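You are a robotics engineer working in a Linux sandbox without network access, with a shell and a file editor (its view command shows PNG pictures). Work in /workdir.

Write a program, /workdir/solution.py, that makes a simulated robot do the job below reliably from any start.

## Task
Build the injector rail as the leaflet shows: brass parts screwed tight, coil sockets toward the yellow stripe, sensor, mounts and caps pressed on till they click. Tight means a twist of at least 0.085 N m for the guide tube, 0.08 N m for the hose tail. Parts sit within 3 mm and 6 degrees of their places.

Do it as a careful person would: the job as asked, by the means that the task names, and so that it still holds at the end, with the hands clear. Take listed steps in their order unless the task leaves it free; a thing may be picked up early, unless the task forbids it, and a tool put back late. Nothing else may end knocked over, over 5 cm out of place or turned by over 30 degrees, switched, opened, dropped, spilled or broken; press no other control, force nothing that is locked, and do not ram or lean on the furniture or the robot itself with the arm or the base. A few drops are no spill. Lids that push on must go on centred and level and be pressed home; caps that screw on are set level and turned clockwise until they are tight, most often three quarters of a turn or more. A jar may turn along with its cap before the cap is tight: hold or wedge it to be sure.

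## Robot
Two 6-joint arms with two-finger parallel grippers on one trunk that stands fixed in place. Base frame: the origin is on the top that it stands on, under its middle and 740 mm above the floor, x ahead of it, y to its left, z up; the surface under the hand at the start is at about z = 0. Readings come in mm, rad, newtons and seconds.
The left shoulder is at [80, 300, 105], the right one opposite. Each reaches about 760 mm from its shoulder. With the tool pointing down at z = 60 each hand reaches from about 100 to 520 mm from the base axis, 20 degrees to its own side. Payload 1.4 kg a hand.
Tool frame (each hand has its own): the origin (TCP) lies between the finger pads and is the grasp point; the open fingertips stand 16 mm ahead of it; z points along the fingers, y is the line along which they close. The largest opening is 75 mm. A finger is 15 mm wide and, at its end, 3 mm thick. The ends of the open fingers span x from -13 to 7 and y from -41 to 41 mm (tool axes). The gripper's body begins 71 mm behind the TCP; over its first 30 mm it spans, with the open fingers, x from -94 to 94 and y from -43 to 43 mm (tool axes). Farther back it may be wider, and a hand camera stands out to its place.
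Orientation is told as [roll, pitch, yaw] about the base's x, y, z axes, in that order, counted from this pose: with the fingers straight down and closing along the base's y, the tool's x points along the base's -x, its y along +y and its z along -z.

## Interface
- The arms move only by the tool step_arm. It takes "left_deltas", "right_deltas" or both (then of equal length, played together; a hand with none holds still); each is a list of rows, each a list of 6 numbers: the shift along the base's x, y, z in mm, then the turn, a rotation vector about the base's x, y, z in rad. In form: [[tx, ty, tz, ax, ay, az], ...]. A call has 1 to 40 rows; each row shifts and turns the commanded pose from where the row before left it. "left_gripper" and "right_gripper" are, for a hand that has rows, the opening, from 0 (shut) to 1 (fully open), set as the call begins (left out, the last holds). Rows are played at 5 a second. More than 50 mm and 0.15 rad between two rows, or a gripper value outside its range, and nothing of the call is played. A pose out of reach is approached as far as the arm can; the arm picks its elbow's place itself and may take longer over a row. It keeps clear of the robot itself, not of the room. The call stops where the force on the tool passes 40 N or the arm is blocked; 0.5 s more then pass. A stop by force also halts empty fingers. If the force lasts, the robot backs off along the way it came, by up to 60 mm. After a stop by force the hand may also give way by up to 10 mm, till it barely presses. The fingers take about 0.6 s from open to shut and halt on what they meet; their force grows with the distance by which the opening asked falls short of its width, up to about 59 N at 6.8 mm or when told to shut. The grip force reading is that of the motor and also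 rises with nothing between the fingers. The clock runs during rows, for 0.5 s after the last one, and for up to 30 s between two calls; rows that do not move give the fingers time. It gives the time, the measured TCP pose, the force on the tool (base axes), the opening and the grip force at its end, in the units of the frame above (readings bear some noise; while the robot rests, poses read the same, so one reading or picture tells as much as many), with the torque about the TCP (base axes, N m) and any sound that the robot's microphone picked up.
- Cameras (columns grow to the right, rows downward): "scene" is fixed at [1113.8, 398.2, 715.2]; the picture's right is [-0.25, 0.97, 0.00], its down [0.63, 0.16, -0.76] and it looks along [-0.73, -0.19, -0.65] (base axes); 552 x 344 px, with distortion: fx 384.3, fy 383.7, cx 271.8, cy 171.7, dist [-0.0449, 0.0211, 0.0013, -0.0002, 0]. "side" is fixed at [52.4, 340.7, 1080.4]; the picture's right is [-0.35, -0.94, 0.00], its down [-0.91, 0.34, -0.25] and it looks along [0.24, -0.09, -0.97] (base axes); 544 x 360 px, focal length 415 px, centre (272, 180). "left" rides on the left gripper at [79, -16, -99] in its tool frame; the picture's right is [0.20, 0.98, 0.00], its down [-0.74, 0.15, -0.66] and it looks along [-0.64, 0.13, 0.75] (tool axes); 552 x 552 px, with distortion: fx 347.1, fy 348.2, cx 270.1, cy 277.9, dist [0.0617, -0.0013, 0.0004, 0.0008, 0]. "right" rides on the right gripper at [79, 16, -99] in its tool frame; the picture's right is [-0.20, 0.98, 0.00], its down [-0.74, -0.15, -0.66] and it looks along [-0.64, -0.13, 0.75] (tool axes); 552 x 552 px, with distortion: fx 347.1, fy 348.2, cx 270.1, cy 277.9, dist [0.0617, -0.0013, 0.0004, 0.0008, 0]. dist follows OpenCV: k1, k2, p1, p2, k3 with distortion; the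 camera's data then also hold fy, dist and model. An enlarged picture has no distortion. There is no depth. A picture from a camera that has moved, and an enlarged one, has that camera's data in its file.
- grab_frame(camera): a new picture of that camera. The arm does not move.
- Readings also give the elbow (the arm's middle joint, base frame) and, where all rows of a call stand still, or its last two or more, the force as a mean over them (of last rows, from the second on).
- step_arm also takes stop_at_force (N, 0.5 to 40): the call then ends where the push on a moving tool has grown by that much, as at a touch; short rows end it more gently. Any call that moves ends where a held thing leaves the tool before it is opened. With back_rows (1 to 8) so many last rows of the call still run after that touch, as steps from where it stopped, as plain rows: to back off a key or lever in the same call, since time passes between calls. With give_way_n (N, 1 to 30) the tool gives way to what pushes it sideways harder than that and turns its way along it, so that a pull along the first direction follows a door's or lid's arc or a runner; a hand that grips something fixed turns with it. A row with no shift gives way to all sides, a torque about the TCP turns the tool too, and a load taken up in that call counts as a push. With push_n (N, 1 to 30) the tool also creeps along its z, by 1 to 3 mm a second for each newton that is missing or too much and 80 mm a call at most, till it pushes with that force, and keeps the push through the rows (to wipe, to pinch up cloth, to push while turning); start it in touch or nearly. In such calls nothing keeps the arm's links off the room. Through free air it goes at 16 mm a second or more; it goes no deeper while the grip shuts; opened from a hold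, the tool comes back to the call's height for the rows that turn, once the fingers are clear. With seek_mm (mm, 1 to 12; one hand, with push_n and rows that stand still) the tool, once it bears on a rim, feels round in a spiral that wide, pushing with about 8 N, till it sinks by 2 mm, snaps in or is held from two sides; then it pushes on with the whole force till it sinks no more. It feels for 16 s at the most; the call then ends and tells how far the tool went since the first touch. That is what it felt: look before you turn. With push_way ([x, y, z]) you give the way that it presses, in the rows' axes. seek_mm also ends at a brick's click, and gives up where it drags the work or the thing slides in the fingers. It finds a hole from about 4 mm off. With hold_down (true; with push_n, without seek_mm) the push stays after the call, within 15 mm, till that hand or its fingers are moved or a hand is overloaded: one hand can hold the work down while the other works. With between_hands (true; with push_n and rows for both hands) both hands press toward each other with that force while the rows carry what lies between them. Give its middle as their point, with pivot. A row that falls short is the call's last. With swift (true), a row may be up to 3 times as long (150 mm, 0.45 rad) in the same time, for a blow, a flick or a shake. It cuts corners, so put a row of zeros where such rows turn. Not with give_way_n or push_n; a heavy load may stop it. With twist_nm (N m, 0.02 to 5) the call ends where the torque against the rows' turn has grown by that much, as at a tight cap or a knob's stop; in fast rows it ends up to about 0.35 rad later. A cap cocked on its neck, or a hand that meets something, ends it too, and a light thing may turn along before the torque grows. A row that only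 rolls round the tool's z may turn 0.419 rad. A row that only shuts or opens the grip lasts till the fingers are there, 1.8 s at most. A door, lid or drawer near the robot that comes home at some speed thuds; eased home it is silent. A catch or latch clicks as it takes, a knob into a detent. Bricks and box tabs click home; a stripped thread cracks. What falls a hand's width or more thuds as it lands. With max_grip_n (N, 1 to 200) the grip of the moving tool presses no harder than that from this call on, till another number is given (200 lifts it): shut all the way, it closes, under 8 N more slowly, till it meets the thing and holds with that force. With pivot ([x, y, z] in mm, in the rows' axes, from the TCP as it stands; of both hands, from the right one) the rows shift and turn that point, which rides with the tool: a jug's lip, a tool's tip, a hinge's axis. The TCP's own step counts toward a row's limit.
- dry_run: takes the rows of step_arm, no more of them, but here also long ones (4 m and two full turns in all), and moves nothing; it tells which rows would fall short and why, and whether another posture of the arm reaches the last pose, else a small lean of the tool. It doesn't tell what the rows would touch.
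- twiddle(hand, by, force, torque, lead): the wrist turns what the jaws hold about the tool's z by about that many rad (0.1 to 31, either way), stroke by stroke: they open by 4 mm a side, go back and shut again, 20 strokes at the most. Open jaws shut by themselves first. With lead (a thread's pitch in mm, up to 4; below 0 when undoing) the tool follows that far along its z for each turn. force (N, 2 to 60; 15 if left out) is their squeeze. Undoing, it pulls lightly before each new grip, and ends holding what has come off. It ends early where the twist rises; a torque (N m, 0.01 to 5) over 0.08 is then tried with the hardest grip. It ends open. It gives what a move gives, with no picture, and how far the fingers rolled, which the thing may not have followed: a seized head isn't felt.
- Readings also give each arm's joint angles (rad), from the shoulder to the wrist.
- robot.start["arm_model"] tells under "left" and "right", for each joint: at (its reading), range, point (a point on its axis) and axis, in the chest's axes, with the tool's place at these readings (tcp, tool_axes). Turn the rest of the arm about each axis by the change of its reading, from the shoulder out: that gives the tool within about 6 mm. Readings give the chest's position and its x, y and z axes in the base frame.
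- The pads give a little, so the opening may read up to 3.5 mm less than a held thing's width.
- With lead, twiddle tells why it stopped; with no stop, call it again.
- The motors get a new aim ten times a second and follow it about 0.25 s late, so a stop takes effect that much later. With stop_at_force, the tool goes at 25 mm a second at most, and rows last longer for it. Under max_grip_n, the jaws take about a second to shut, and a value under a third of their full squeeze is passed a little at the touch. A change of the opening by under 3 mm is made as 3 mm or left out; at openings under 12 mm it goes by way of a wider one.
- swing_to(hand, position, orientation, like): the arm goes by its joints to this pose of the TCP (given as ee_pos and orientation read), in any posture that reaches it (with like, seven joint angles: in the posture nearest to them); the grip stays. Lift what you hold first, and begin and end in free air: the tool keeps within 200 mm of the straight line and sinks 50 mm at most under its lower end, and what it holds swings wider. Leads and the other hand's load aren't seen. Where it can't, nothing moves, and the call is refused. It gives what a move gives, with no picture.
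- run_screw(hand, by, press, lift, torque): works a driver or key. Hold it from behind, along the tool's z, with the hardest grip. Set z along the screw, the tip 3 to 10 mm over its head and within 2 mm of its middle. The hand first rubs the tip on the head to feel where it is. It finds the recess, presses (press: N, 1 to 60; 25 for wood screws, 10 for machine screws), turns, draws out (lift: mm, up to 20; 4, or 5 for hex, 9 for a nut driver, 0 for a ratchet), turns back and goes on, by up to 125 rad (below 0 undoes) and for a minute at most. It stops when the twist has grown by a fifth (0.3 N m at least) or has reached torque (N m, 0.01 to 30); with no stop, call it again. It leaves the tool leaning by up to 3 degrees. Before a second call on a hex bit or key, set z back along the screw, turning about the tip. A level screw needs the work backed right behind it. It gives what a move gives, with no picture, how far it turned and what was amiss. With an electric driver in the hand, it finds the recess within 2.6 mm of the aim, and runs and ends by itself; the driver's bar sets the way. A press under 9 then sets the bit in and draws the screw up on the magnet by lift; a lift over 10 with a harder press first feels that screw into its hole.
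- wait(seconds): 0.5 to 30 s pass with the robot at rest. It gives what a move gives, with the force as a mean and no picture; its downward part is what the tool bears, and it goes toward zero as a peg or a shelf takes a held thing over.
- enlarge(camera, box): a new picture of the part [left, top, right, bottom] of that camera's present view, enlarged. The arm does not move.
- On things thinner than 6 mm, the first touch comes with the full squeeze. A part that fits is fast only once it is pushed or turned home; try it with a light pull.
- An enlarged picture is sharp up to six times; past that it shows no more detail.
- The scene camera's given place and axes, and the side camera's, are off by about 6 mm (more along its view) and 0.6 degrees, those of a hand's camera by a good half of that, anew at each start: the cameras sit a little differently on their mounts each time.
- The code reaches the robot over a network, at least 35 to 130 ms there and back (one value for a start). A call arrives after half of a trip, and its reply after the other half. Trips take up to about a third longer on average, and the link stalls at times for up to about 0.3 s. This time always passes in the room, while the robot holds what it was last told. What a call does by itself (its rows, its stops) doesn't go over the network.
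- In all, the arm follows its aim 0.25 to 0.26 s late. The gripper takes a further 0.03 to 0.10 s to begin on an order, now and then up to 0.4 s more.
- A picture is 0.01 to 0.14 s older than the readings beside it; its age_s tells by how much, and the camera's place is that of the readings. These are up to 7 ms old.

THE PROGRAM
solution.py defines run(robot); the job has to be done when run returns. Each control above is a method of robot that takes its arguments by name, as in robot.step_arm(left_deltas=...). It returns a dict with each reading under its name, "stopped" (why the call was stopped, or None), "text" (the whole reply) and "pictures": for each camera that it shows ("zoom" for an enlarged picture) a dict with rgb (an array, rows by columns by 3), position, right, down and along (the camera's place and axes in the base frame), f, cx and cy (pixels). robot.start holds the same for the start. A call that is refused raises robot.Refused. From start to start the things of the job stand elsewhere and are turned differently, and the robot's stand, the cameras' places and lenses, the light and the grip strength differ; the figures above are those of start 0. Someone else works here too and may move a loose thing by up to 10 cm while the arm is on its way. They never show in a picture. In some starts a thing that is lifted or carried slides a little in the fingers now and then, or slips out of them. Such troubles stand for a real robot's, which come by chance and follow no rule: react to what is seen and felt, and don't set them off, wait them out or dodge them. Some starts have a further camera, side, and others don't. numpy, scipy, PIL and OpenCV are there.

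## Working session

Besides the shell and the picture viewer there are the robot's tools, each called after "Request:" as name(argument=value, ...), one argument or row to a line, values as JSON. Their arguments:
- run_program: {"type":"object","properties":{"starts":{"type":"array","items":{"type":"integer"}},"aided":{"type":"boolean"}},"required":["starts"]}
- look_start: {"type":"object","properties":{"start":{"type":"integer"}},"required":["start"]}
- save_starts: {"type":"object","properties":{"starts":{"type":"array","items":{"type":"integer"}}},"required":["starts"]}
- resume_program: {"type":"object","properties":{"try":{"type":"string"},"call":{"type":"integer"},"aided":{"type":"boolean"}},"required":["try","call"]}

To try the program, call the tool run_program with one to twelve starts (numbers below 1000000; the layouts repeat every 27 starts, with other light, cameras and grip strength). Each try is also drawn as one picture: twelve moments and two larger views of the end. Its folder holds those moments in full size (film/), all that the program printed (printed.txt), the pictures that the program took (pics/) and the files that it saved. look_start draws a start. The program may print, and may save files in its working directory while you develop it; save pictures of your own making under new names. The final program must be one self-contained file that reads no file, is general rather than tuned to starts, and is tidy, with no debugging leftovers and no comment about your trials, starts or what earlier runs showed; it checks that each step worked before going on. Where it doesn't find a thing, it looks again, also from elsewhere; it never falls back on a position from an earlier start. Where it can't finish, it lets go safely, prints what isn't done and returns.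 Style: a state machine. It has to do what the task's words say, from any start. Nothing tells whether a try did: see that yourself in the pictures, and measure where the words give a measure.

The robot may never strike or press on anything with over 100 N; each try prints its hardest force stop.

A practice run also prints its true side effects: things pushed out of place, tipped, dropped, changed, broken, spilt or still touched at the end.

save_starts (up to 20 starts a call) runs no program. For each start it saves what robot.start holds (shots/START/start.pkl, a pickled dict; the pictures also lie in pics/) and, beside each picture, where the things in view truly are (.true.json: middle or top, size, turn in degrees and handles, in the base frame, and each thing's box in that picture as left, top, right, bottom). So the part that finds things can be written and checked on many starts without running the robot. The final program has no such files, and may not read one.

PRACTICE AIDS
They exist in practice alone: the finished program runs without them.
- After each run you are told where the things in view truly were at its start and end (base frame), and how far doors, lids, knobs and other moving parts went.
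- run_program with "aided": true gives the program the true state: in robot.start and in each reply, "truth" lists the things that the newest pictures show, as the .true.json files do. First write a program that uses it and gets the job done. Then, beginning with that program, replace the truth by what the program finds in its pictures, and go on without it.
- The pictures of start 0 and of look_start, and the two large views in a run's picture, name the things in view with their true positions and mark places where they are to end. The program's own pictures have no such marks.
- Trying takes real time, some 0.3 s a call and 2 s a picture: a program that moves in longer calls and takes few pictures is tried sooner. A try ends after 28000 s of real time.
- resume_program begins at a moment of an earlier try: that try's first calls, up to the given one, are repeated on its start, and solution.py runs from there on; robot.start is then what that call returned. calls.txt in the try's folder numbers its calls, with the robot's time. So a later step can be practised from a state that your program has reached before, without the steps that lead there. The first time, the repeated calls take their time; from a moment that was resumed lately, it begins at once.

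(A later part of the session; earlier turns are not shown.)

Request:
run_program(
  starts=[3,4,13,7],
  aided=true,
)

```text
start 3: the program ran to its end; ended at 345 s after 158 calls; force stops 0; side effects: none; picture: runs/030_start3/film.png
truly, at the start (base frame, mm): plunger middle [557.0, -221.0, 13.0], turned -95.0 degrees; injector coil middle [174.0, 228.0, 14.0], turned 94.0 degrees; plunger middle [304.0, -142.0, 13.0], turned 97.0 degrees; injector coil middle [420.0, 165.0, 14.0], turned 163.0 degrees; plunger middle [490.0, -128.0, 13.0], turned 68.0 degrees; injector coil middle [230.0, 99.0, 14.0], turned 178.0 degrees; plunger middle [769.0, -39.0, 13.0], turned -108.0 degrees; injector coil middle [191.0, 16.0, 14.0], turned 142.0 degrees; guide tube middle [427.0, 95.0, 10.0], turned -14.0 degrees; coil cap middle [301.0, 75.0, 8.0], turned -39.0 degrees; guide tube middle [257.0, 185.0, 10.0], turned 58.0 degrees; coil cap middle [714.0, -43.0, 8.0], turned 1.0 degrees; guide tube middle [323.0, -93.0, 10.0], turned -32.0 degrees; coil cap middle [396.0, -129.0, 8.0], turned -171.0 degrees; guide tube middle [169.0, -67.0, 10.0], turned 81.0 degrees; coil cap middle [687.0, 147.0, 8.0], turned 66.0 degrees
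truly, at the end (base frame, mm): plunger middle [460.0, -227.0, 6.0], turned -87.0 degrees; injector coil middle [174.0, 228.0, 14.0], turned 94.0 degrees; injector coil middle [420.0, 165.0, 14.0], turned 163.0 degrees; plunger middle [490.0, -128.0, 13.0], turned 68.0 degrees; injector coil middle [230.0, 99.0, 14.0], turned 178.0 degrees; plunger middle [769.0, -39.0, 13.0], turned -108.0 degrees; injector coil middle [191.0, 16.0, 14.0], turned 142.0 degrees; guide tube middle [399.0, 103.0, 10.0], turned -5.0 degrees; coil cap middle [301.0, 75.0, 8.0], turned -39.0 degrees; guide tube middle [257.0, 185.0, 10.0], turned 58.0 degrees; coil cap middle [617.0, -41.0, 8.0], turned 2.0 degrees; guide tube middle [323.0, -93.0, 10.0], turned -32.0 degrees; coil cap middle [396.0, -129.0, 8.0], turned -171.0 degrees; guide tube middle [169.0, -67.0, 10.0], turned 81.0 degrees; coil cap middle [687.0, 147.0, 8.0], turned 66.0 degrees; hose tail middle [577.0, 63.0, 10.0], turned 88.0 degrees
plunger EXC 'NoneType' object is not subscriptable
cap r far 719 tilt 55 z13 way [-10.  59.] went [-10.  60.] upright upright
cap r far 662 tilt 39 z2 way [-7. 39.] went [-1. 35.] upright upright
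plunger r far 522 tilt 19 z2 way [-17.  98.] went [-18.  97.] upright lying
guide tube l far 417 tilt 19 z1 way [ 7. 39.] went [ 2. 28.] lying lying
hose tail l far 619 tilt 39 z1 way [10. 59.] went [14. 51.] lying lying
mount r far 447 tilt 19 z0 way [-7. 39.] went [-4. 23.] lying lying
t 342 .................... effort 18 cpu 112

start 4: the program ran to its end; ended at 342 s after 134 calls; force stops 0; side effects: none; picture: runs/030_start4/film.png
truly, at the start (base frame, mm): plunger middle [406.0, 409.0, 13.0], turned -42.0 degrees; injector coil middle [394.0, 642.0, 14.0], turned -122.0 degrees; plunger middle [230.0, 439.0, 13.0], turned 29.0 degrees; injector coil middle [437.0, 710.0, 14.0], turned -54.0 degrees; plunger middle [323.0, 84.0, 13.0], turned 116.0 degrees; injector coil middle [481.0, 577.0, 14.0], turned 161.0 degrees; plunger middle [383.0, 210.0, 13.0], turned 146.0 degrees; injector coil middle [634.0, 704.0, 14.0], turned 34.0 degrees; guide tube middle [427.0, 327.0, 10.0], turned -39.0 degrees; coil cap middle [386.0, 456.0, 8.0], turned -141.0 degrees; guide tube middle [347.0, 786.0, 10.0], turned -53.0 degrees; coil cap middle [485.0, 311.0, 8.0], turned -3.0 degrees; guide tube middle [258.0, 730.0, 10.0], turned 106.0 degrees; coil cap middle [335.0, 191.0, 8.0], turned 21.0 degrees; guide tube middle [452.0, 452.0, 10.0], turned 175.0 degrees; coil cap middle [454.0, 213.0, 8.0], turned -15.0 degrees
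truly, at the end (base frame, mm): plunger middle [406.0, 409.0, 13.0], turned -42.0 degrees; injector coil middle [394.0, 642.0, 14.0], turned -122.0 degrees; plunger middle [234.0, 473.0, 6.0], turned -10.0 degrees; injector coil middle [437.0, 710.0, 14.0], turned -54.0 degrees; plunger middle [323.0, 84.0, 13.0], turned 116.0 degrees; injector coil middle [428.0, 508.0, 14.0], turned -150.0 degrees; plunger middle [383.0, 210.0, 13.0], turned 146.0 degrees; injector coil middle [569.0, 728.0, 14.0], turned 32.0 degrees; guide tube middle [401.0, 323.0, 10.0], turned -62.0 degrees; coil cap middle [386.0, 456.0, 8.0], turned -141.0 degrees; guide tube middle [347.0, 786.0, 10.0], turned -53.0 degrees; coil cap middle [485.0, 311.0, 8.0], turned -3.0 degrees; guide tube middle [258.0, 730.0, 10.0], turned 106.0 degrees; coil cap middle [335.0, 191.0, 8.0], turned 21.0 degrees; guide tube middle [452.0, 452.0, 10.0], turned 175.0 degrees; coil cap middle [454.0, 213.0, 8.0], turned -15.0 degrees
coil l far 712 tilt 69 z20 way [-75.  27.] went [-69.  26.] upright upright
plunger l far 225 tilt 19 z2 way [ 7. 39.] went [ 6. 32.] upright lying
guide tube l far 377 tilt 19 z0 way [-38. -14.] went [-27.  -4.] lying lying
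hose tail l far 169 tilt 19 z3 way [20. 35.] went [13. 26.] lying lying
sensor l far 384 tilt 19 z0 way [-40.   0.] went [-30.   8.] lying lying
mount EXC 'NoneType' object has no attribute 'centre'
coil l far 508 tilt 19 z0 way [-77. -64.] went [-48. -69.] upright upright
t 339 .................... effort 18 cpu 145

start 13: the program ran to its end; ended at 331 s after 144 calls; force stops 0; side effects: none; picture: runs/030_start13/film.png
truly, at the start (base frame, mm): plunger middle [418.0, 449.0, 13.0], turned -104.0 degrees; injector coil middle [277.0, 640.0, 14.0], turned 170.0 degrees; plunger middle [251.0, 347.0, 13.0], turned -55.0 degrees; injector coil middle [480.0, 572.0, 14.0], turned -140.0 degrees; plunger middle [406.0, 239.0, 13.0], turned 109.0 degrees; injector coil middle [113.0, 508.0, 14.0], turned -99.0 degrees; plunger middle [418.0, 348.0, 13.0], turned -16.0 degrees; injector coil middle [529.0, 489.0, 14.0], turned -53.0 degrees; guide tube middle [126.0, 587.0, 10.0], turned 114.0 degrees; coil cap middle [453.0, 471.0, 8.0], turned 104.0 degrees; guide tube middle [571.0, 800.0, 10.0], turned 32.0 degrees; coil cap middle [202.0, 56.0, 8.0], turned 41.0 degrees; guide tube middle [394.0, 704.0, 10.0], turned -119.0 degrees; coil cap middle [542.0, 431.0, 8.0], turned 77.0 degrees; guide tube middle [221.0, 724.0, 10.0], turned 163.0 degrees; coil cap middle [469.0, 126.0, 8.0], turned -180.0 degrees
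truly, at the end (base frame, mm): plunger middle [418.0, 449.0, 13.0], turned -104.0 degrees; plunger middle [252.0, 381.0, 6.0], turned 2.0 degrees; injector coil middle [429.0, 551.0, 14.0], turned -143.0 degrees; plunger middle [406.0, 239.0, 13.0], turned 109.0 degrees; injector coil middle [113.0, 508.0, 14.0], turned -99.0 degrees; plunger middle [418.0, 348.0, 13.0], turned -16.0 degrees; injector coil middle [529.0, 489.0, 14.0], turned -53.0 degrees; guide tube middle [126.0, 587.0, 10.0], turned 114.0 degrees; coil cap middle [453.0, 471.0, 8.0], turned 104.0 degrees; guide tube middle [499.0, 730.0, 10.0], turned 36.0 degrees; coil cap middle [202.0, 56.0, 8.0], turned 41.0 degrees; guide tube middle [369.0, 681.0, 10.0], turned -123.0 degrees; coil cap middle [542.0, 431.0, 8.0], turned 77.0 degrees; guide tube middle [221.0, 724.0, 10.0], turned 163.0 degrees; coil cap middle [469.0, 126.0, 8.0], turned -180.0 degrees; hose tail middle [503.0, 38.0, 10.0], turned 42.0 degrees
guide tube l far 718 tilt 63 z20 way [-92. -77.] went [-75. -68.] lying lying
plunger l far 196 tilt 19 z1 way [ 7. 39.] went [ 4. 36.] upright lying
guide tube l far 527 tilt 19 z0 way [-31. -26.] went [-23. -23.] lying lying
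hose tail l far 553 tilt 19 z1 way [-56.  21.] went [-42.  12.] lying lying
sensor l far 185 tilt 19 z1 way [  7. -39.] went [ -1. -23.] lying lying
mount l far 439 tilt 19 z0 way [-40.   0.] went [-35.   9.] lying lying
coil l far 505 tilt 19 z0 way [-56. -21.] went [-51. -22.] upright upright
t 329 .................... effort 18 cpu 131

start 7: the program ran to its end; ended at 306 s after 119 calls; force stops 0; side effects: none; picture: runs/030_start7/film.png
truly, at the start (base frame, mm): plunger middle [512.0, -155.0, 13.0], turned -26.0 degrees; injector coil middle [483.0, 362.0, 14.0], turned -97.0 degrees; plunger middle [447.0, 182.0, 13.0], turned 136.0 degrees; injector coil middle [400.0, 375.0, 14.0], turned 57.0 degrees; plunger middle [384.0, -154.0, 13.0], turned 131.0 degrees; injector coil middle [400.0, 599.0, 14.0], turned -63.0 degrees; plunger middle [142.0, -177.0, 13.0], turned -37.0 degrees; injector coil middle [377.0, 464.0, 14.0], turned -122.0 degrees; guide tube middle [132.0, 418.0, 10.0], turned -163.0 degrees; coil cap middle [504.0, 120.0, 8.0], turned 57.0 degrees; guide tube middle [275.0, 167.0, 10.0], turned 54.0 degrees; coil cap middle [244.0, 86.0, 8.0], turned 144.0 degrees; guide tube middle [445.0, 265.0, 10.0], turned -100.0 degrees; coil cap middle [401.0, -102.0, 8.0], turned -8.0 degrees; guide tube middle [558.0, 480.0, 10.0], turned 63.0 degrees; coil cap middle [204.0, 17.0, 8.0], turned -149.0 degrees
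truly, at the end (base frame, mm): plunger middle [512.0, -155.0, 13.0], turned -26.0 degrees; injector coil middle [446.0, 354.0, 14.0], turned -95.0 degrees; plunger middle [447.0, 182.0, 13.0], turned 136.0 degrees; injector coil middle [400.0, 375.0, 14.0], turned 57.0 degrees; plunger middle [384.0, -154.0, 13.0], turned 131.0 degrees; injector coil middle [400.0, 599.0, 14.0], turned -63.0 degrees; plunger middle [142.0, -177.0, 13.0], turned -37.0 degrees; injector coil middle [377.0, 464.0, 14.0], turned -122.0 degrees; guide tube middle [132.0, 418.0, 10.0], turned -163.0 degrees; coil cap middle [504.0, 120.0, 8.0], turned 57.0 degrees; guide tube middle [275.0, 167.0, 10.0], turned 54.0 degrees; coil cap middle [244.0, 86.0, 8.0], turned 144.0 degrees; guide tube middle [445.0, 265.0, 10.0], turned -100.0 degrees; coil cap middle [401.0, -102.0, 8.0], turned -8.0 degrees; guide tube middle [558.0, 480.0, 10.0], turned 63.0 degrees; coil cap middle [227.0, -4.0, 8.0], turned -145.0 degrees
cap r far 310 tilt 19 z2 way [ 31. -26.] went [ 25. -18.] upright upright
coil l far 423 tilt 19 z-1 way [-38. -14.] went [-37. -13.] upright upright
mount EXC 'NoneType' object has no attribute 'centre'
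sensor l far 289 tilt 39 z2 way [ 20. -35.] went [ 3. -1.] lying lying
t 303 .................... effort 9 cpu 138
```

```bash
cd /workdir && ls && ls dev src runs | tail -80 && wc -l src/*.py
```

```text
dev
pics
runs
shots
solution.py
src
start0
021_start19
021_start20
021_start21
021_start22
021_start23
021_start24
021_start25
021_start26
022_start0
022_start1
022_start15
022_start16
022_start18
022_start19
022_start22
022_start23
022_start24
022_start26
022_start6
022_start8
023_start29
023_start32
023_start33
023_start34
023_start35
023_start36
023_start37
023_start38
023_start39
023_start46
023_start47
023_start48
025_start30
025_start38
025_start40
025_start41
025_start42
025_start43
025_start44
025_start45
025_start49
025_start65
026_start38
026_start41
026_start42
026_start45
026_start49
026_start65
027_start3
028_start4
029_start81
029_start82
029_start83
029_start84
029_start85
029_start86
029_start87
029_start88
029_start89
029_start90
029_start91
029_start92
030_start13
030_start3
030_start4
030_start7

src:
a_geo.py
b_models.py
b_parts.py
c_vision.py
d_calib.py
d_find.py
e_room.py
f_arm.py
g_bench.py
h_plan.py
i_eyes.py
j_job.py
   183 src/a_geo.py
   100 src/b_models.py
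    81 src/b_parts.py
   232 src/c_vision.py
   192 src/d_calib.py
   310 src/d_find.py
   181 src/e_room.py
   161 src/f_arm.py
   160 src/g_bench.py
   372 src/h_plan.py
   161 src/i_eyes.py
   533 src/j_job.py
  2666 total
```

```bash
cd /workdir && cat src/h_plan.py
```

```text
# ------------------------------------------------------------------ planning

TIP_CORNERS = np.array([(x, y, 16.0) for x in (-4.8, 4.8) for y in (-1, 1)])
TIP_CLEARANCE, PAD = 2.5, 8.0
PICK_HOVER, RAKE_HOVER, SEAT_HOVER, LET_GO = 38.0, 32.0, 6.0, 7.0


def between_fingers(kind, held, margin=0.0):
    """Where the closing fingers meet a part: the least and the greatest y."""
    x, y, z = apply(held, kind.skin).T
    met = y[(z < 16 + margin) & (x < 4.8 + margin) & (x > 0.9 * z - 19.2 - 1.35 * margin)]
    return np.array([met.min(), met.max()]) if len(met) else np.zeros(2)


def across_socket(kind, held):
    return kind is COIL and abs(held[1, 0]) > 0.95


def on_nut(kind, held):
    return kind.paint == "brass" and np.ptp(between_fingers(kind, held, -4.0)) > 22.5


def grip_width(kind, held):
    """The opening with which a part is held."""
    return 42.0 if across_socket(kind, held) else 25.5 if on_nut(kind, held) else 2 * kind.radius


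def centred(kind, held):
    """A part's pose in the tool's frame after the closing fingers have centred and squared it."""
    axis = held[:3, 2]
    point = apply(held, (0, 0, -(held[:3, 3] - [0, 0, PAD]) @ axis))
    hinge = np.cross(axis, axis * [1, 0, 1])
    square = turn(hinge / (norm(hinge) + 1e-9) * math.asin(abs(axis[1])))
    held = pose(square, point * [1, 0, 1]) @ shift(*-point) @ held
    return held @ pose(rz(math.atan(held[1, 1] / held[1, 0]))) @ shift(-6) if across_socket(kind, held) else held


def misfit(kind, held):
    """By how much the fingers may close on something else than the section that they should take."""
    spans = np.array([np.ptp(between_fingers(kind, held, margin)) for margin in (-1.0, 1.0)])
    return 0.0 if on_nut(kind, held) else np.abs(spans - grip_width(kind, held)).max()


def clearance(T, width):
    """The height of the hand's lowest point."""
    balls = tool_balls("left", width)
    return (balls[:, :3] @ T[2, :3] + T[2, 3] - balls[:, 3]).min()


class Grasp:
    """A way to take a part.

    tool: the tool's pose in the part's place; way: the way out from there; held: the part's pose in the tool's frame.
    """

    def __init__(self, kind, rest, tool, width, cost, way=UP):
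        self.tool, self.width, self.cost, self.way = tool, width, cost, way
        self.held = centred(kind, inv(tool) @ rest)


def plain_grasp(kind, stance, cost, R, height, skew=0.0):
    """The pads on the part's axis, or as near to it as the table lets them."""
    rest = kind.stances[stance]
    aside = 6 * across_socket(kind, inv(pose(R)) @ rest)
    T = pose(R, apply(rest, (aside, 0, height))) @ shift(z=-PAD)
    width = 2 * (kind.radius + aside) / math.cos(skew) + 16 * abs(math.tan(skew))
    lift = max(0.0, TIP_CLEARANCE - apply(T, TIP_CORNERS * [1, width / 2 + 7, 1])[:, 2].min()) / -R[2, 2]
    grasp = Grasp(kind, rest, T @ shift(z=-lift), width, cost)
    return grasp if lift < 11 and misfit(kind, grasp.held) < 1 and not on_nut(kind, grasp.held) else None


def grasps_for(kind, stance):
    """The usual ways to take a part in some stance, the best first. A positive tilt brings the camera down."""
    grasps = []
    if stance in LYING:
        for spin, tilt, lean, skew, k in itertools.product(
                (0, 180), (48, 44, 38, 30, 20, 10, 0, -15, -30), (0, 10, -10, 20, -20),
                (0, 12, -12, 22, -22, 32, -32), range(len(kind.grips))):
            spread_of_pads = (kind.radius * abs(math.sin(skew * DEG)) + 4.8) / math.cos(skew * DEG)
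            low, high = kind.body[0] + spread_of_pads, kind.body[1] - spread_of_pads
            if low < high and not (k and (lean or skew)):
                R = rx(lean * DEG) @ rz((spin + skew) * DEG) @ ry(-tilt * DEG) @ DOWN
                cost = abs(tilt) / 15 + abs(lean) / 3 + (skew / 7) ** 2 + k / 2
                height = kind.grips[k] if kind.length > 30 or abs(tilt) > 35 else kind.grips[k] - 4
                height = max((low + high) / 2, min(height, high - 3)) if skew else height
                options = (plain_grasp(kind, stance, cost + more / 2, R, height + more, skew * DEG)
                           for more in (0, 2, 4, 6) if not more or height + more < high + 2)
                grasps.append(next(filter(None, options), None))
    else:
        heights = kind.grips if stance == "upright" else [kind.length - h for h in kind.grips]
        for spin, tilt, k in itertools.product(range(0, 360, 15), (0, 10, 20, 30, 38, 45, 50, 55, -15, -30, -38),
                                               range(len(heights))):
            awkward = 3 * (kind is COIL and abs(math.sin(spin * DEG)) > 0.4)
            R = rz(spin * DEG) @ ry(-tilt * DEG) @ DOWN
            grasps.append(plain_grasp(kind, stance, abs(tilt) / 5 + k + awkward, R, heights[k]))
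    return sorted(filter(None, grasps), key=lambda grasp: grasp.cost)


GRASPS = {(kind, stance): grasps_for(kind, stance) for kind in KINDS for stance in kind.stances}
ODD_RANGE = np.array([(-75 * DEG, -45 * DEG, -120 * DEG, 0.2, PAD, 0), (75 * DEG, 72 * DEG, 120 * DEG, 0.88, 14, 4)])


def odd_grasp(part, outward, yaw, tilt, spin, share, pad, lift):
    """A grasp from any side, for a part at the end of the arm's reach or in a tight place."""
    kind, rest = part.kind, part.kind.stances[part.stance]
    R = rz(outward + yaw) @ ry(-tilt) @ rz(spin) @ DOWN
    T = pose(R, apply(rest, (0, 0, share * kind.length)) + lift * UP) @ shift(z=-pad)
    points = apply(inv(T) @ rest, kind.skin[::3])
    across = points[points[:, 2] < 20, 1]
    skew, lean = math.asin(abs(R[:, 1] @ rest[:3, 2])), math.asin(abs(R[2, 1]))
    way = UP - R[:, 1] * R[2, 1] - 0.6 * R[:, 2]
    cost = 10 + (skew / DEG / 7) ** 2 + (lean / DEG / 12) ** 2 + (pad - PAD) / 2 + abs(share - 0.65) * 6 + lift
    return Grasp(kind, rest, T @ shift(y=(across.max() + across.min()) / 2), np.ptp(across), cost, way / norm(way))


class Move:
    """Taking a part with one arm and putting it down again. into: the slot, or else result: the part afterwards."""

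    def __init__(self, arm, grasp, opening, cost, held):
        self.arm, self.grasp, self.opening, self.cost, self.held = arm, grasp, opening, cost, held
        self.tilt = math.atan2(-held[0, 2], -held[2, 2])
        self.goal = self.into = self.result = None

    @property
    def target(self):
        """The pose in which the part is left."""
        return self.goal @ self.held

    def ending(self, cost, goal, into=None, result=None):
        move = Move(self.arm, self.grasp, self.opening, self.cost + cost, self.held)
        move.goal, move.into, move.result = goal, into, result
        return move


def release_width(kind, move):
    """The opening with which a part is left on the table."""
    return min(move.opening, grip_width(kind, move.held) + 18)


def cheapest(options):
    return min(options, key=lambda option: option[0], default=None)


class Planner:
    """Finds the next move that brings a part toward its slot. A daring one goes nearer to things and to limits."""

    def __init__(self, bench, arms, part, slot, daring):
        self.bench, self.arms, self.part, self.slot, self.kind = bench, arms, part, slot, part.kind
        self.margin, self.daring, self.memory = 2.0 if daring else 4.0, daring, {}
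        self.blocks = {arm: bench.blocks(arm, [part]) for arm in arms}
        self.to_base = {arm: inv(arm.base) for arm in arms}

    def once(self, work, *arguments, key=None):
        """What some work gives; it is done only the first time."""
        key = (work, key or arguments)
        if key not in self.memory:
            self.memory[key] = work(*arguments)
        return self.memory[key]

    def space(self, arm, width):
        return Space(arm, self.blocks[arm], width)

    def postures(self, arm, T, out):
        """The postures at a pose and at the end of a way out from it; None where the arm has none."""
        postures = []
        for share in (0, 1):
            postures.append(inverse(self.to_base[arm] @ shift(*share * out) @ T, arm.hand))
            if joint_room(postures[-1]) < 0.02 or arm.room_at(postures[-1]) < (0.035 if self.daring else 0.06):
                return None
        return postures

    def price(self, arm, T, width, out, floor=0.0):
        """What it costs to be at a pose and to come and go by some way; None where that can't be done."""
        postures, space = self.postures(arm, T, out), self.once(self.space, arm, width)
        room = space.room(postures[0], floor) if postures else -1
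        if room < self.margin or space.room(postures[1]) < self.margin or self.bench.is_barred(T):
            return None
        failures = sum(likeness(T, other) for other in self.bench.failed_poses)
        return max(0.0, 10 - room) / 2 + max(0.0, 0.25 - min(map(arm.room_at, postures))) * 10 + 8 * failures

    def odd_grasps(self, arm, part):
        """Tries grasps at random, then ever nearer to the best of them."""
        outward = math.atan2(*(part.centre - arm.shoulder)[1::-1]) - heading(part.place)
        random, pool = np.random.default_rng(len(self.bench.failed_poses)), []
        for count in range(7000 if norm(part.centre - arm.shoulder) < 800 else 0):
            x = random.uniform(*ODD_RANGE)
            if count > 3500 and pool:
                x = np.clip(pool[random.integers(len(pool[:12]))][1] + 0.1 * (x - ODD_RANGE.mean(0)), *ODD_RANGE)
            grasp = odd_grasp(part, outward, *x)
            T, opening = part.place @ grasp.tool, round(grasp.width + 11)
            postures = opening <= FULL_WIDTH and self.postures(arm, T, PICK_HOVER * part.place[:3, :3] @ grasp.way)
            if postures:
                room = self.once(self.space, arm, opening).room(postures[0], part.place[2, 3])
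                short = max(0.0, self.margin + 1 - room) + max(0.0, TIP_CLEARANCE - clearance(grasp.tool, opening))
                short += min(3.0, max(0.0, misfit(part.kind, grasp.held) - 1))
                pool = sorted([*pool, (grasp.cost + 12 * short, x, grasp)], key=lambda entry: entry[0])[:400]
        return [grasp for _, _, grasp in pool if misfit(part.kind, grasp.held) < 1.5
                and clearance(grasp.tool, grasp.width + 11) > TIP_CLEARANCE - 0.5]

    def picks(self, part):
        """The ways to take a part, the cheapest for each way of holding it."""
        found = {}
        for arm in self.arms:
            odd = self.odd_grasps(arm, part) if self.daring and part is self.part else []
            for grasp in GRASPS[self.kind, part.stance] + odd:
                key = self.hold(arm, grasp.held, 0.4)
                for extra, cost in ((18, 0), (11, 1.5))[grasp in odd:]:
                    if grasp.cost < min(found[key].cost if key in found else 99, 15 + 99 * (part is self.part)):
                        opening = min(round(grasp.width + extra), FULL_WIDTH)
                        out = PICK_HOVER * part.place[:3, :3] @ grasp.way
                        price = self.price(arm, part.place @ grasp.tool, opening, out, part.place[2, 3])
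                        if price is not None:
                            if key not in found or grasp.cost + price + cost < found[key].cost:
                                found[key] = Move(arm, grasp, opening, grasp.cost + price + cost, grasp.held)
                            break
        return sorted(found.values(), key=lambda move: move.cost)

    def hold(self, arm, held, fineness=1.0):
        """A key that is the same for grasps that hold the part alike."""
        numbers = [*held[:3, 3], *50 * held[:3, 2], *10 * held[:3, 0] * (self.kind is COIL)]
        return (arm, *np.round(np.array(numbers) * fineness))

    def seating(self, pick):
        """The best (cost, tool pose) that puts a held part home, or None."""
        options, rise = [], self.slot.entry + 2 * SEAT_HOVER - self.slot.pose[2, 3] + 10
        handy = (-68 if self.kind is SENSOR else -8) < pick.tilt / DEG < 36
        for spin in range(0, 1 if self.kind is COIL else 360, 10) if handy else ():
            T = self.slot.pose @ pose(rz(spin * DEG)) @ inv(pick.held)
            price = self.price(pick.arm, T, grip_width(self.kind, pick.held) + LET_GO, rise * UP)
            if price is not None:
                options.append((price + abs(pick.arm.solve(T, 0)[5]) / 2, T))
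        return cheapest(options)

    def endings(self, pick, stance):
        """Tool poses, in the frame of the new place, that leave the part in some stance; with their costs."""
        held, options = pick.held, []
        rolls = (0, 16, -16, 45, -45, 75, -75) if self.kind is COIL else (0, 180, 12, -12, 168, -168)
        for lean, roll in itertools.product((0, 4, -4, 8, -8, 12, -12), rolls if stance in LYING else [0]):
            spin = roll * DEG + (0 if self.kind is COIL else math.atan2(held[1, 0], held[1, 1]))
            T = pose(ry(lean * DEG)) @ self.kind.stances[stance] @ pose(rz(spin))
            T = self.kind.resting(T) @ inv(held)
            if T[2, 2] < 0 and clearance(T, grip_width(self.kind, held) + LET_GO) > TIP_CLEARANCE - 1.5:
                options.append((abs(lean) / 2 + 2 * bool(roll % 180), T))
        return sorted(options, key=lambda option: option[0])[:3]

    def putting(self, pick, result):
        """The best (cost, tool pose) that leaves a held part as result; a round one may stand turned any way."""
        options, width = [], release_width(self.kind, pick)
        for cost, T in self.once(self.endings, pick, result.stance, key=(self.hold(pick.arm, pick.held), result.stance)):
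            for spin in [0] if directed(self.kind, result.stance) else range(0, 360, 20):
                if not options or cost + 0.5 < cheapest(options)[0]:
                    goal = result.place @ pose(rz(spin * DEG)) @ T
                    price = self.price(pick.arm, goal, width, PICK_HOVER * UP)
                    options += [] if price is None else [(cost + price, goal)]
        return cheapest(options)

    def finish(self, pick, result=None):
        """The move that starts with a pick and ends in the slot, or else as result; None if there is none."""
        key = self.hold(pick.arm, pick.held)
        if result is None:
            option = self.once(self.seating, pick, key=key)
            return option and pick.ending(*option, into=self.slot)
        option = self.once(self.putting, pick, result, key=(key, result))
        return option and pick.ending(*option, result=result)

    def best_move(self, part, result=None):
        best = None
        for pick in self.once(self.picks, part)[:40]:
            if best and pick.cost >= best.cost:
                break
            move = self.finish(pick, result)
            best = move if move and (best is None or move.cost < best.cost) else best
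        return best

    def stopovers(self):
        """Places and stances in which the part might be put down on its way."""
        target = self.slot.pose[:3, 3]
        groups = [[min(self.arms, key=lambda arm: norm(arm.shoulder - target))]] + [self.arms] * (len(self.arms) > 1)
        states = []
        for group in groups:
            spots = self.bench.free_spots(group, (2 * target + self.part.centre) / 3, [self.part])
            for stance, spot in itertools.product(self.kind.stances, spots):
                if self.part.stance in (stance, *self.kind.rare) or stance not in ("inverted", *self.kind.rare):
                    out = math.atan2(*(spot - group[0].shoulder[:2])[::-1])
                    turns = (90, -90, 135, -135, 180, 0) if directed(self.kind, stance) else (0,)
                    states += [Part(self.kind, stance, flat(*spot, out + a * DEG)) for a in turns]
        return states

    def search(self, part, depth):
        """The first move of the best way that it finds with so many stopovers; its cost is that of the whole way."""
        if depth == 0:
            return self.best_move(part)
        moves, last_stance = [], "lying" if self.kind is SENSOR else "upright"
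        for result in self.once(self.stopovers):
            if result is not part and (depth > 1 or result.stance == last_stance):
                move = self.best_move(part, result)
                then = move and self.once(self.search, result, depth - 1)
                if then:
                    move.cost += then.cost + 6
                    moves.append(move)
                    if len(moves) > 2 or part is not self.part:
                        break
        return min(moves, key=lambda move: move.cost, default=None)

    def next_move(self):
        best = None
        for depth in range(4):
            move = self.search(self.part, depth)
            if move and (best is None or move.cost < best.cost):
                best = move
            if best and best.cost < 10 * (depth + 1) + self.once(self.picks, self.part)[0].cost:
                break
        return best

    def rakes(self, course):
        """Poses, with their costs, from which the closed fingers can draw the part along the table in some direction."""
        part, back = self.part, -rz(course)[:, 0]
        points = apply(part.pose, part.kind.skin) - part.place[:3, 3]
        points = points[np.abs(points @ rz(course)[:, 1]) < 8]
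        top, edge = points[:, 2].max(), (points @ back).max()
        for tilt, lean, yaw, spin in itertools.product((-20, 0, 20, 40, 50, 56, 62, 68), (0, 20, -20, 38, -38),
                                                       (0, 5, -5, 10), (90, -90)):
            R = rz(course + yaw * DEG) @ ry(tilt * DEG) @ rx(lean * DEG) @ rz(spin * DEG) @ DOWN
            cost, slope = abs(tilt - 20) / 20 + abs(lean) / 10 + abs(yaw) / 5, math.tan(max(tilt, 0) * DEG)
            tips = [(more, back * (edge + 6 + depth * slope) + (top - depth) * UP)
                    for more, depth in ((0, top - 3), (2, 8), (5, 3))] + [(10, top * UP)] * (part.stance not in LYING)
            for more, tip in tips:
                yield cost + more, pose(R, part.place[:3, 3] + tip - 16 * R[:, 2])

    def strokes(self, course):
        """The shifts in some direction for which the part has a free path."""
        path = np.outer(np.arange(0, 121, 10), rz(course)[:, 0])
        room = distances(self.blocks[self.arms[0]], self.part.centre + path)
        free = np.minimum.accumulate(room) >= min(room[0], self.kind.radius + 5 + 12 * (self.part.stance in LYING))
        return path[4::2][free[4::2]]

    def gain(self, way):
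        """What it would cost to take the part after a shift."""
        moved = Part(self.kind, self.part.stance, shift(*way) @ self.part.place)
        remote = min(abs(norm(moved.centre - arm.shoulder) - 350) for arm in self.arms) / 20
        return remote + min([pick.cost for pick in self.picks(moved)], default=30)

    def nudge(self):
        """A way to draw the part to where it can be taken: the arm, the tool's first pose and its shift; or None."""
        floor, found = self.part.place[2, 3], []
        options = [(*rake, course) for course in np.arange(0, 360, 20) * DEG for rake in self.rakes(course)]
        for (cost, T, course), arm in itertools.product(sorted(options, key=lambda option: option[0]), self.arms):
            prices = []
            for way in [np.zeros(3), *self.once(self.strokes, course)]:
                prices.append(self.price(arm, shift(*way) @ T, 0, RAKE_HOVER * UP, floor))
                if prices[-1] is None:
                    break
                if way.any():
                    total = cost + max(prices) + norm(way) / 15 + self.once(self.gain, way, key=tuple(way))
                    found.append((total, arm, T, way))
            if len(found) > 1500:
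                break
        return cheapest(found)[1:] if found else None

    def still_suits(self, move, place):
        """Whether a move's grasp can be made with the part a little off its place."""
        self.margin, self.daring = 1.5, True
        out = PICK_HOVER * place[:3, :3] @ move.grasp.way
        return self.price(move.arm, place @ move.grasp.tool, move.opening, out, place[2, 3]) is not None

    def amend(self, move, held):
        """The rest of a move, planned anew for the part as it really sits in the fingers."""
        pick = Move(move.arm, move.grasp, move.opening, 0.0, held)
        self.memory = {(self.picks, (self.part,)): [pick]}
        return self.finish(pick, move.result) or self.next_move()
```

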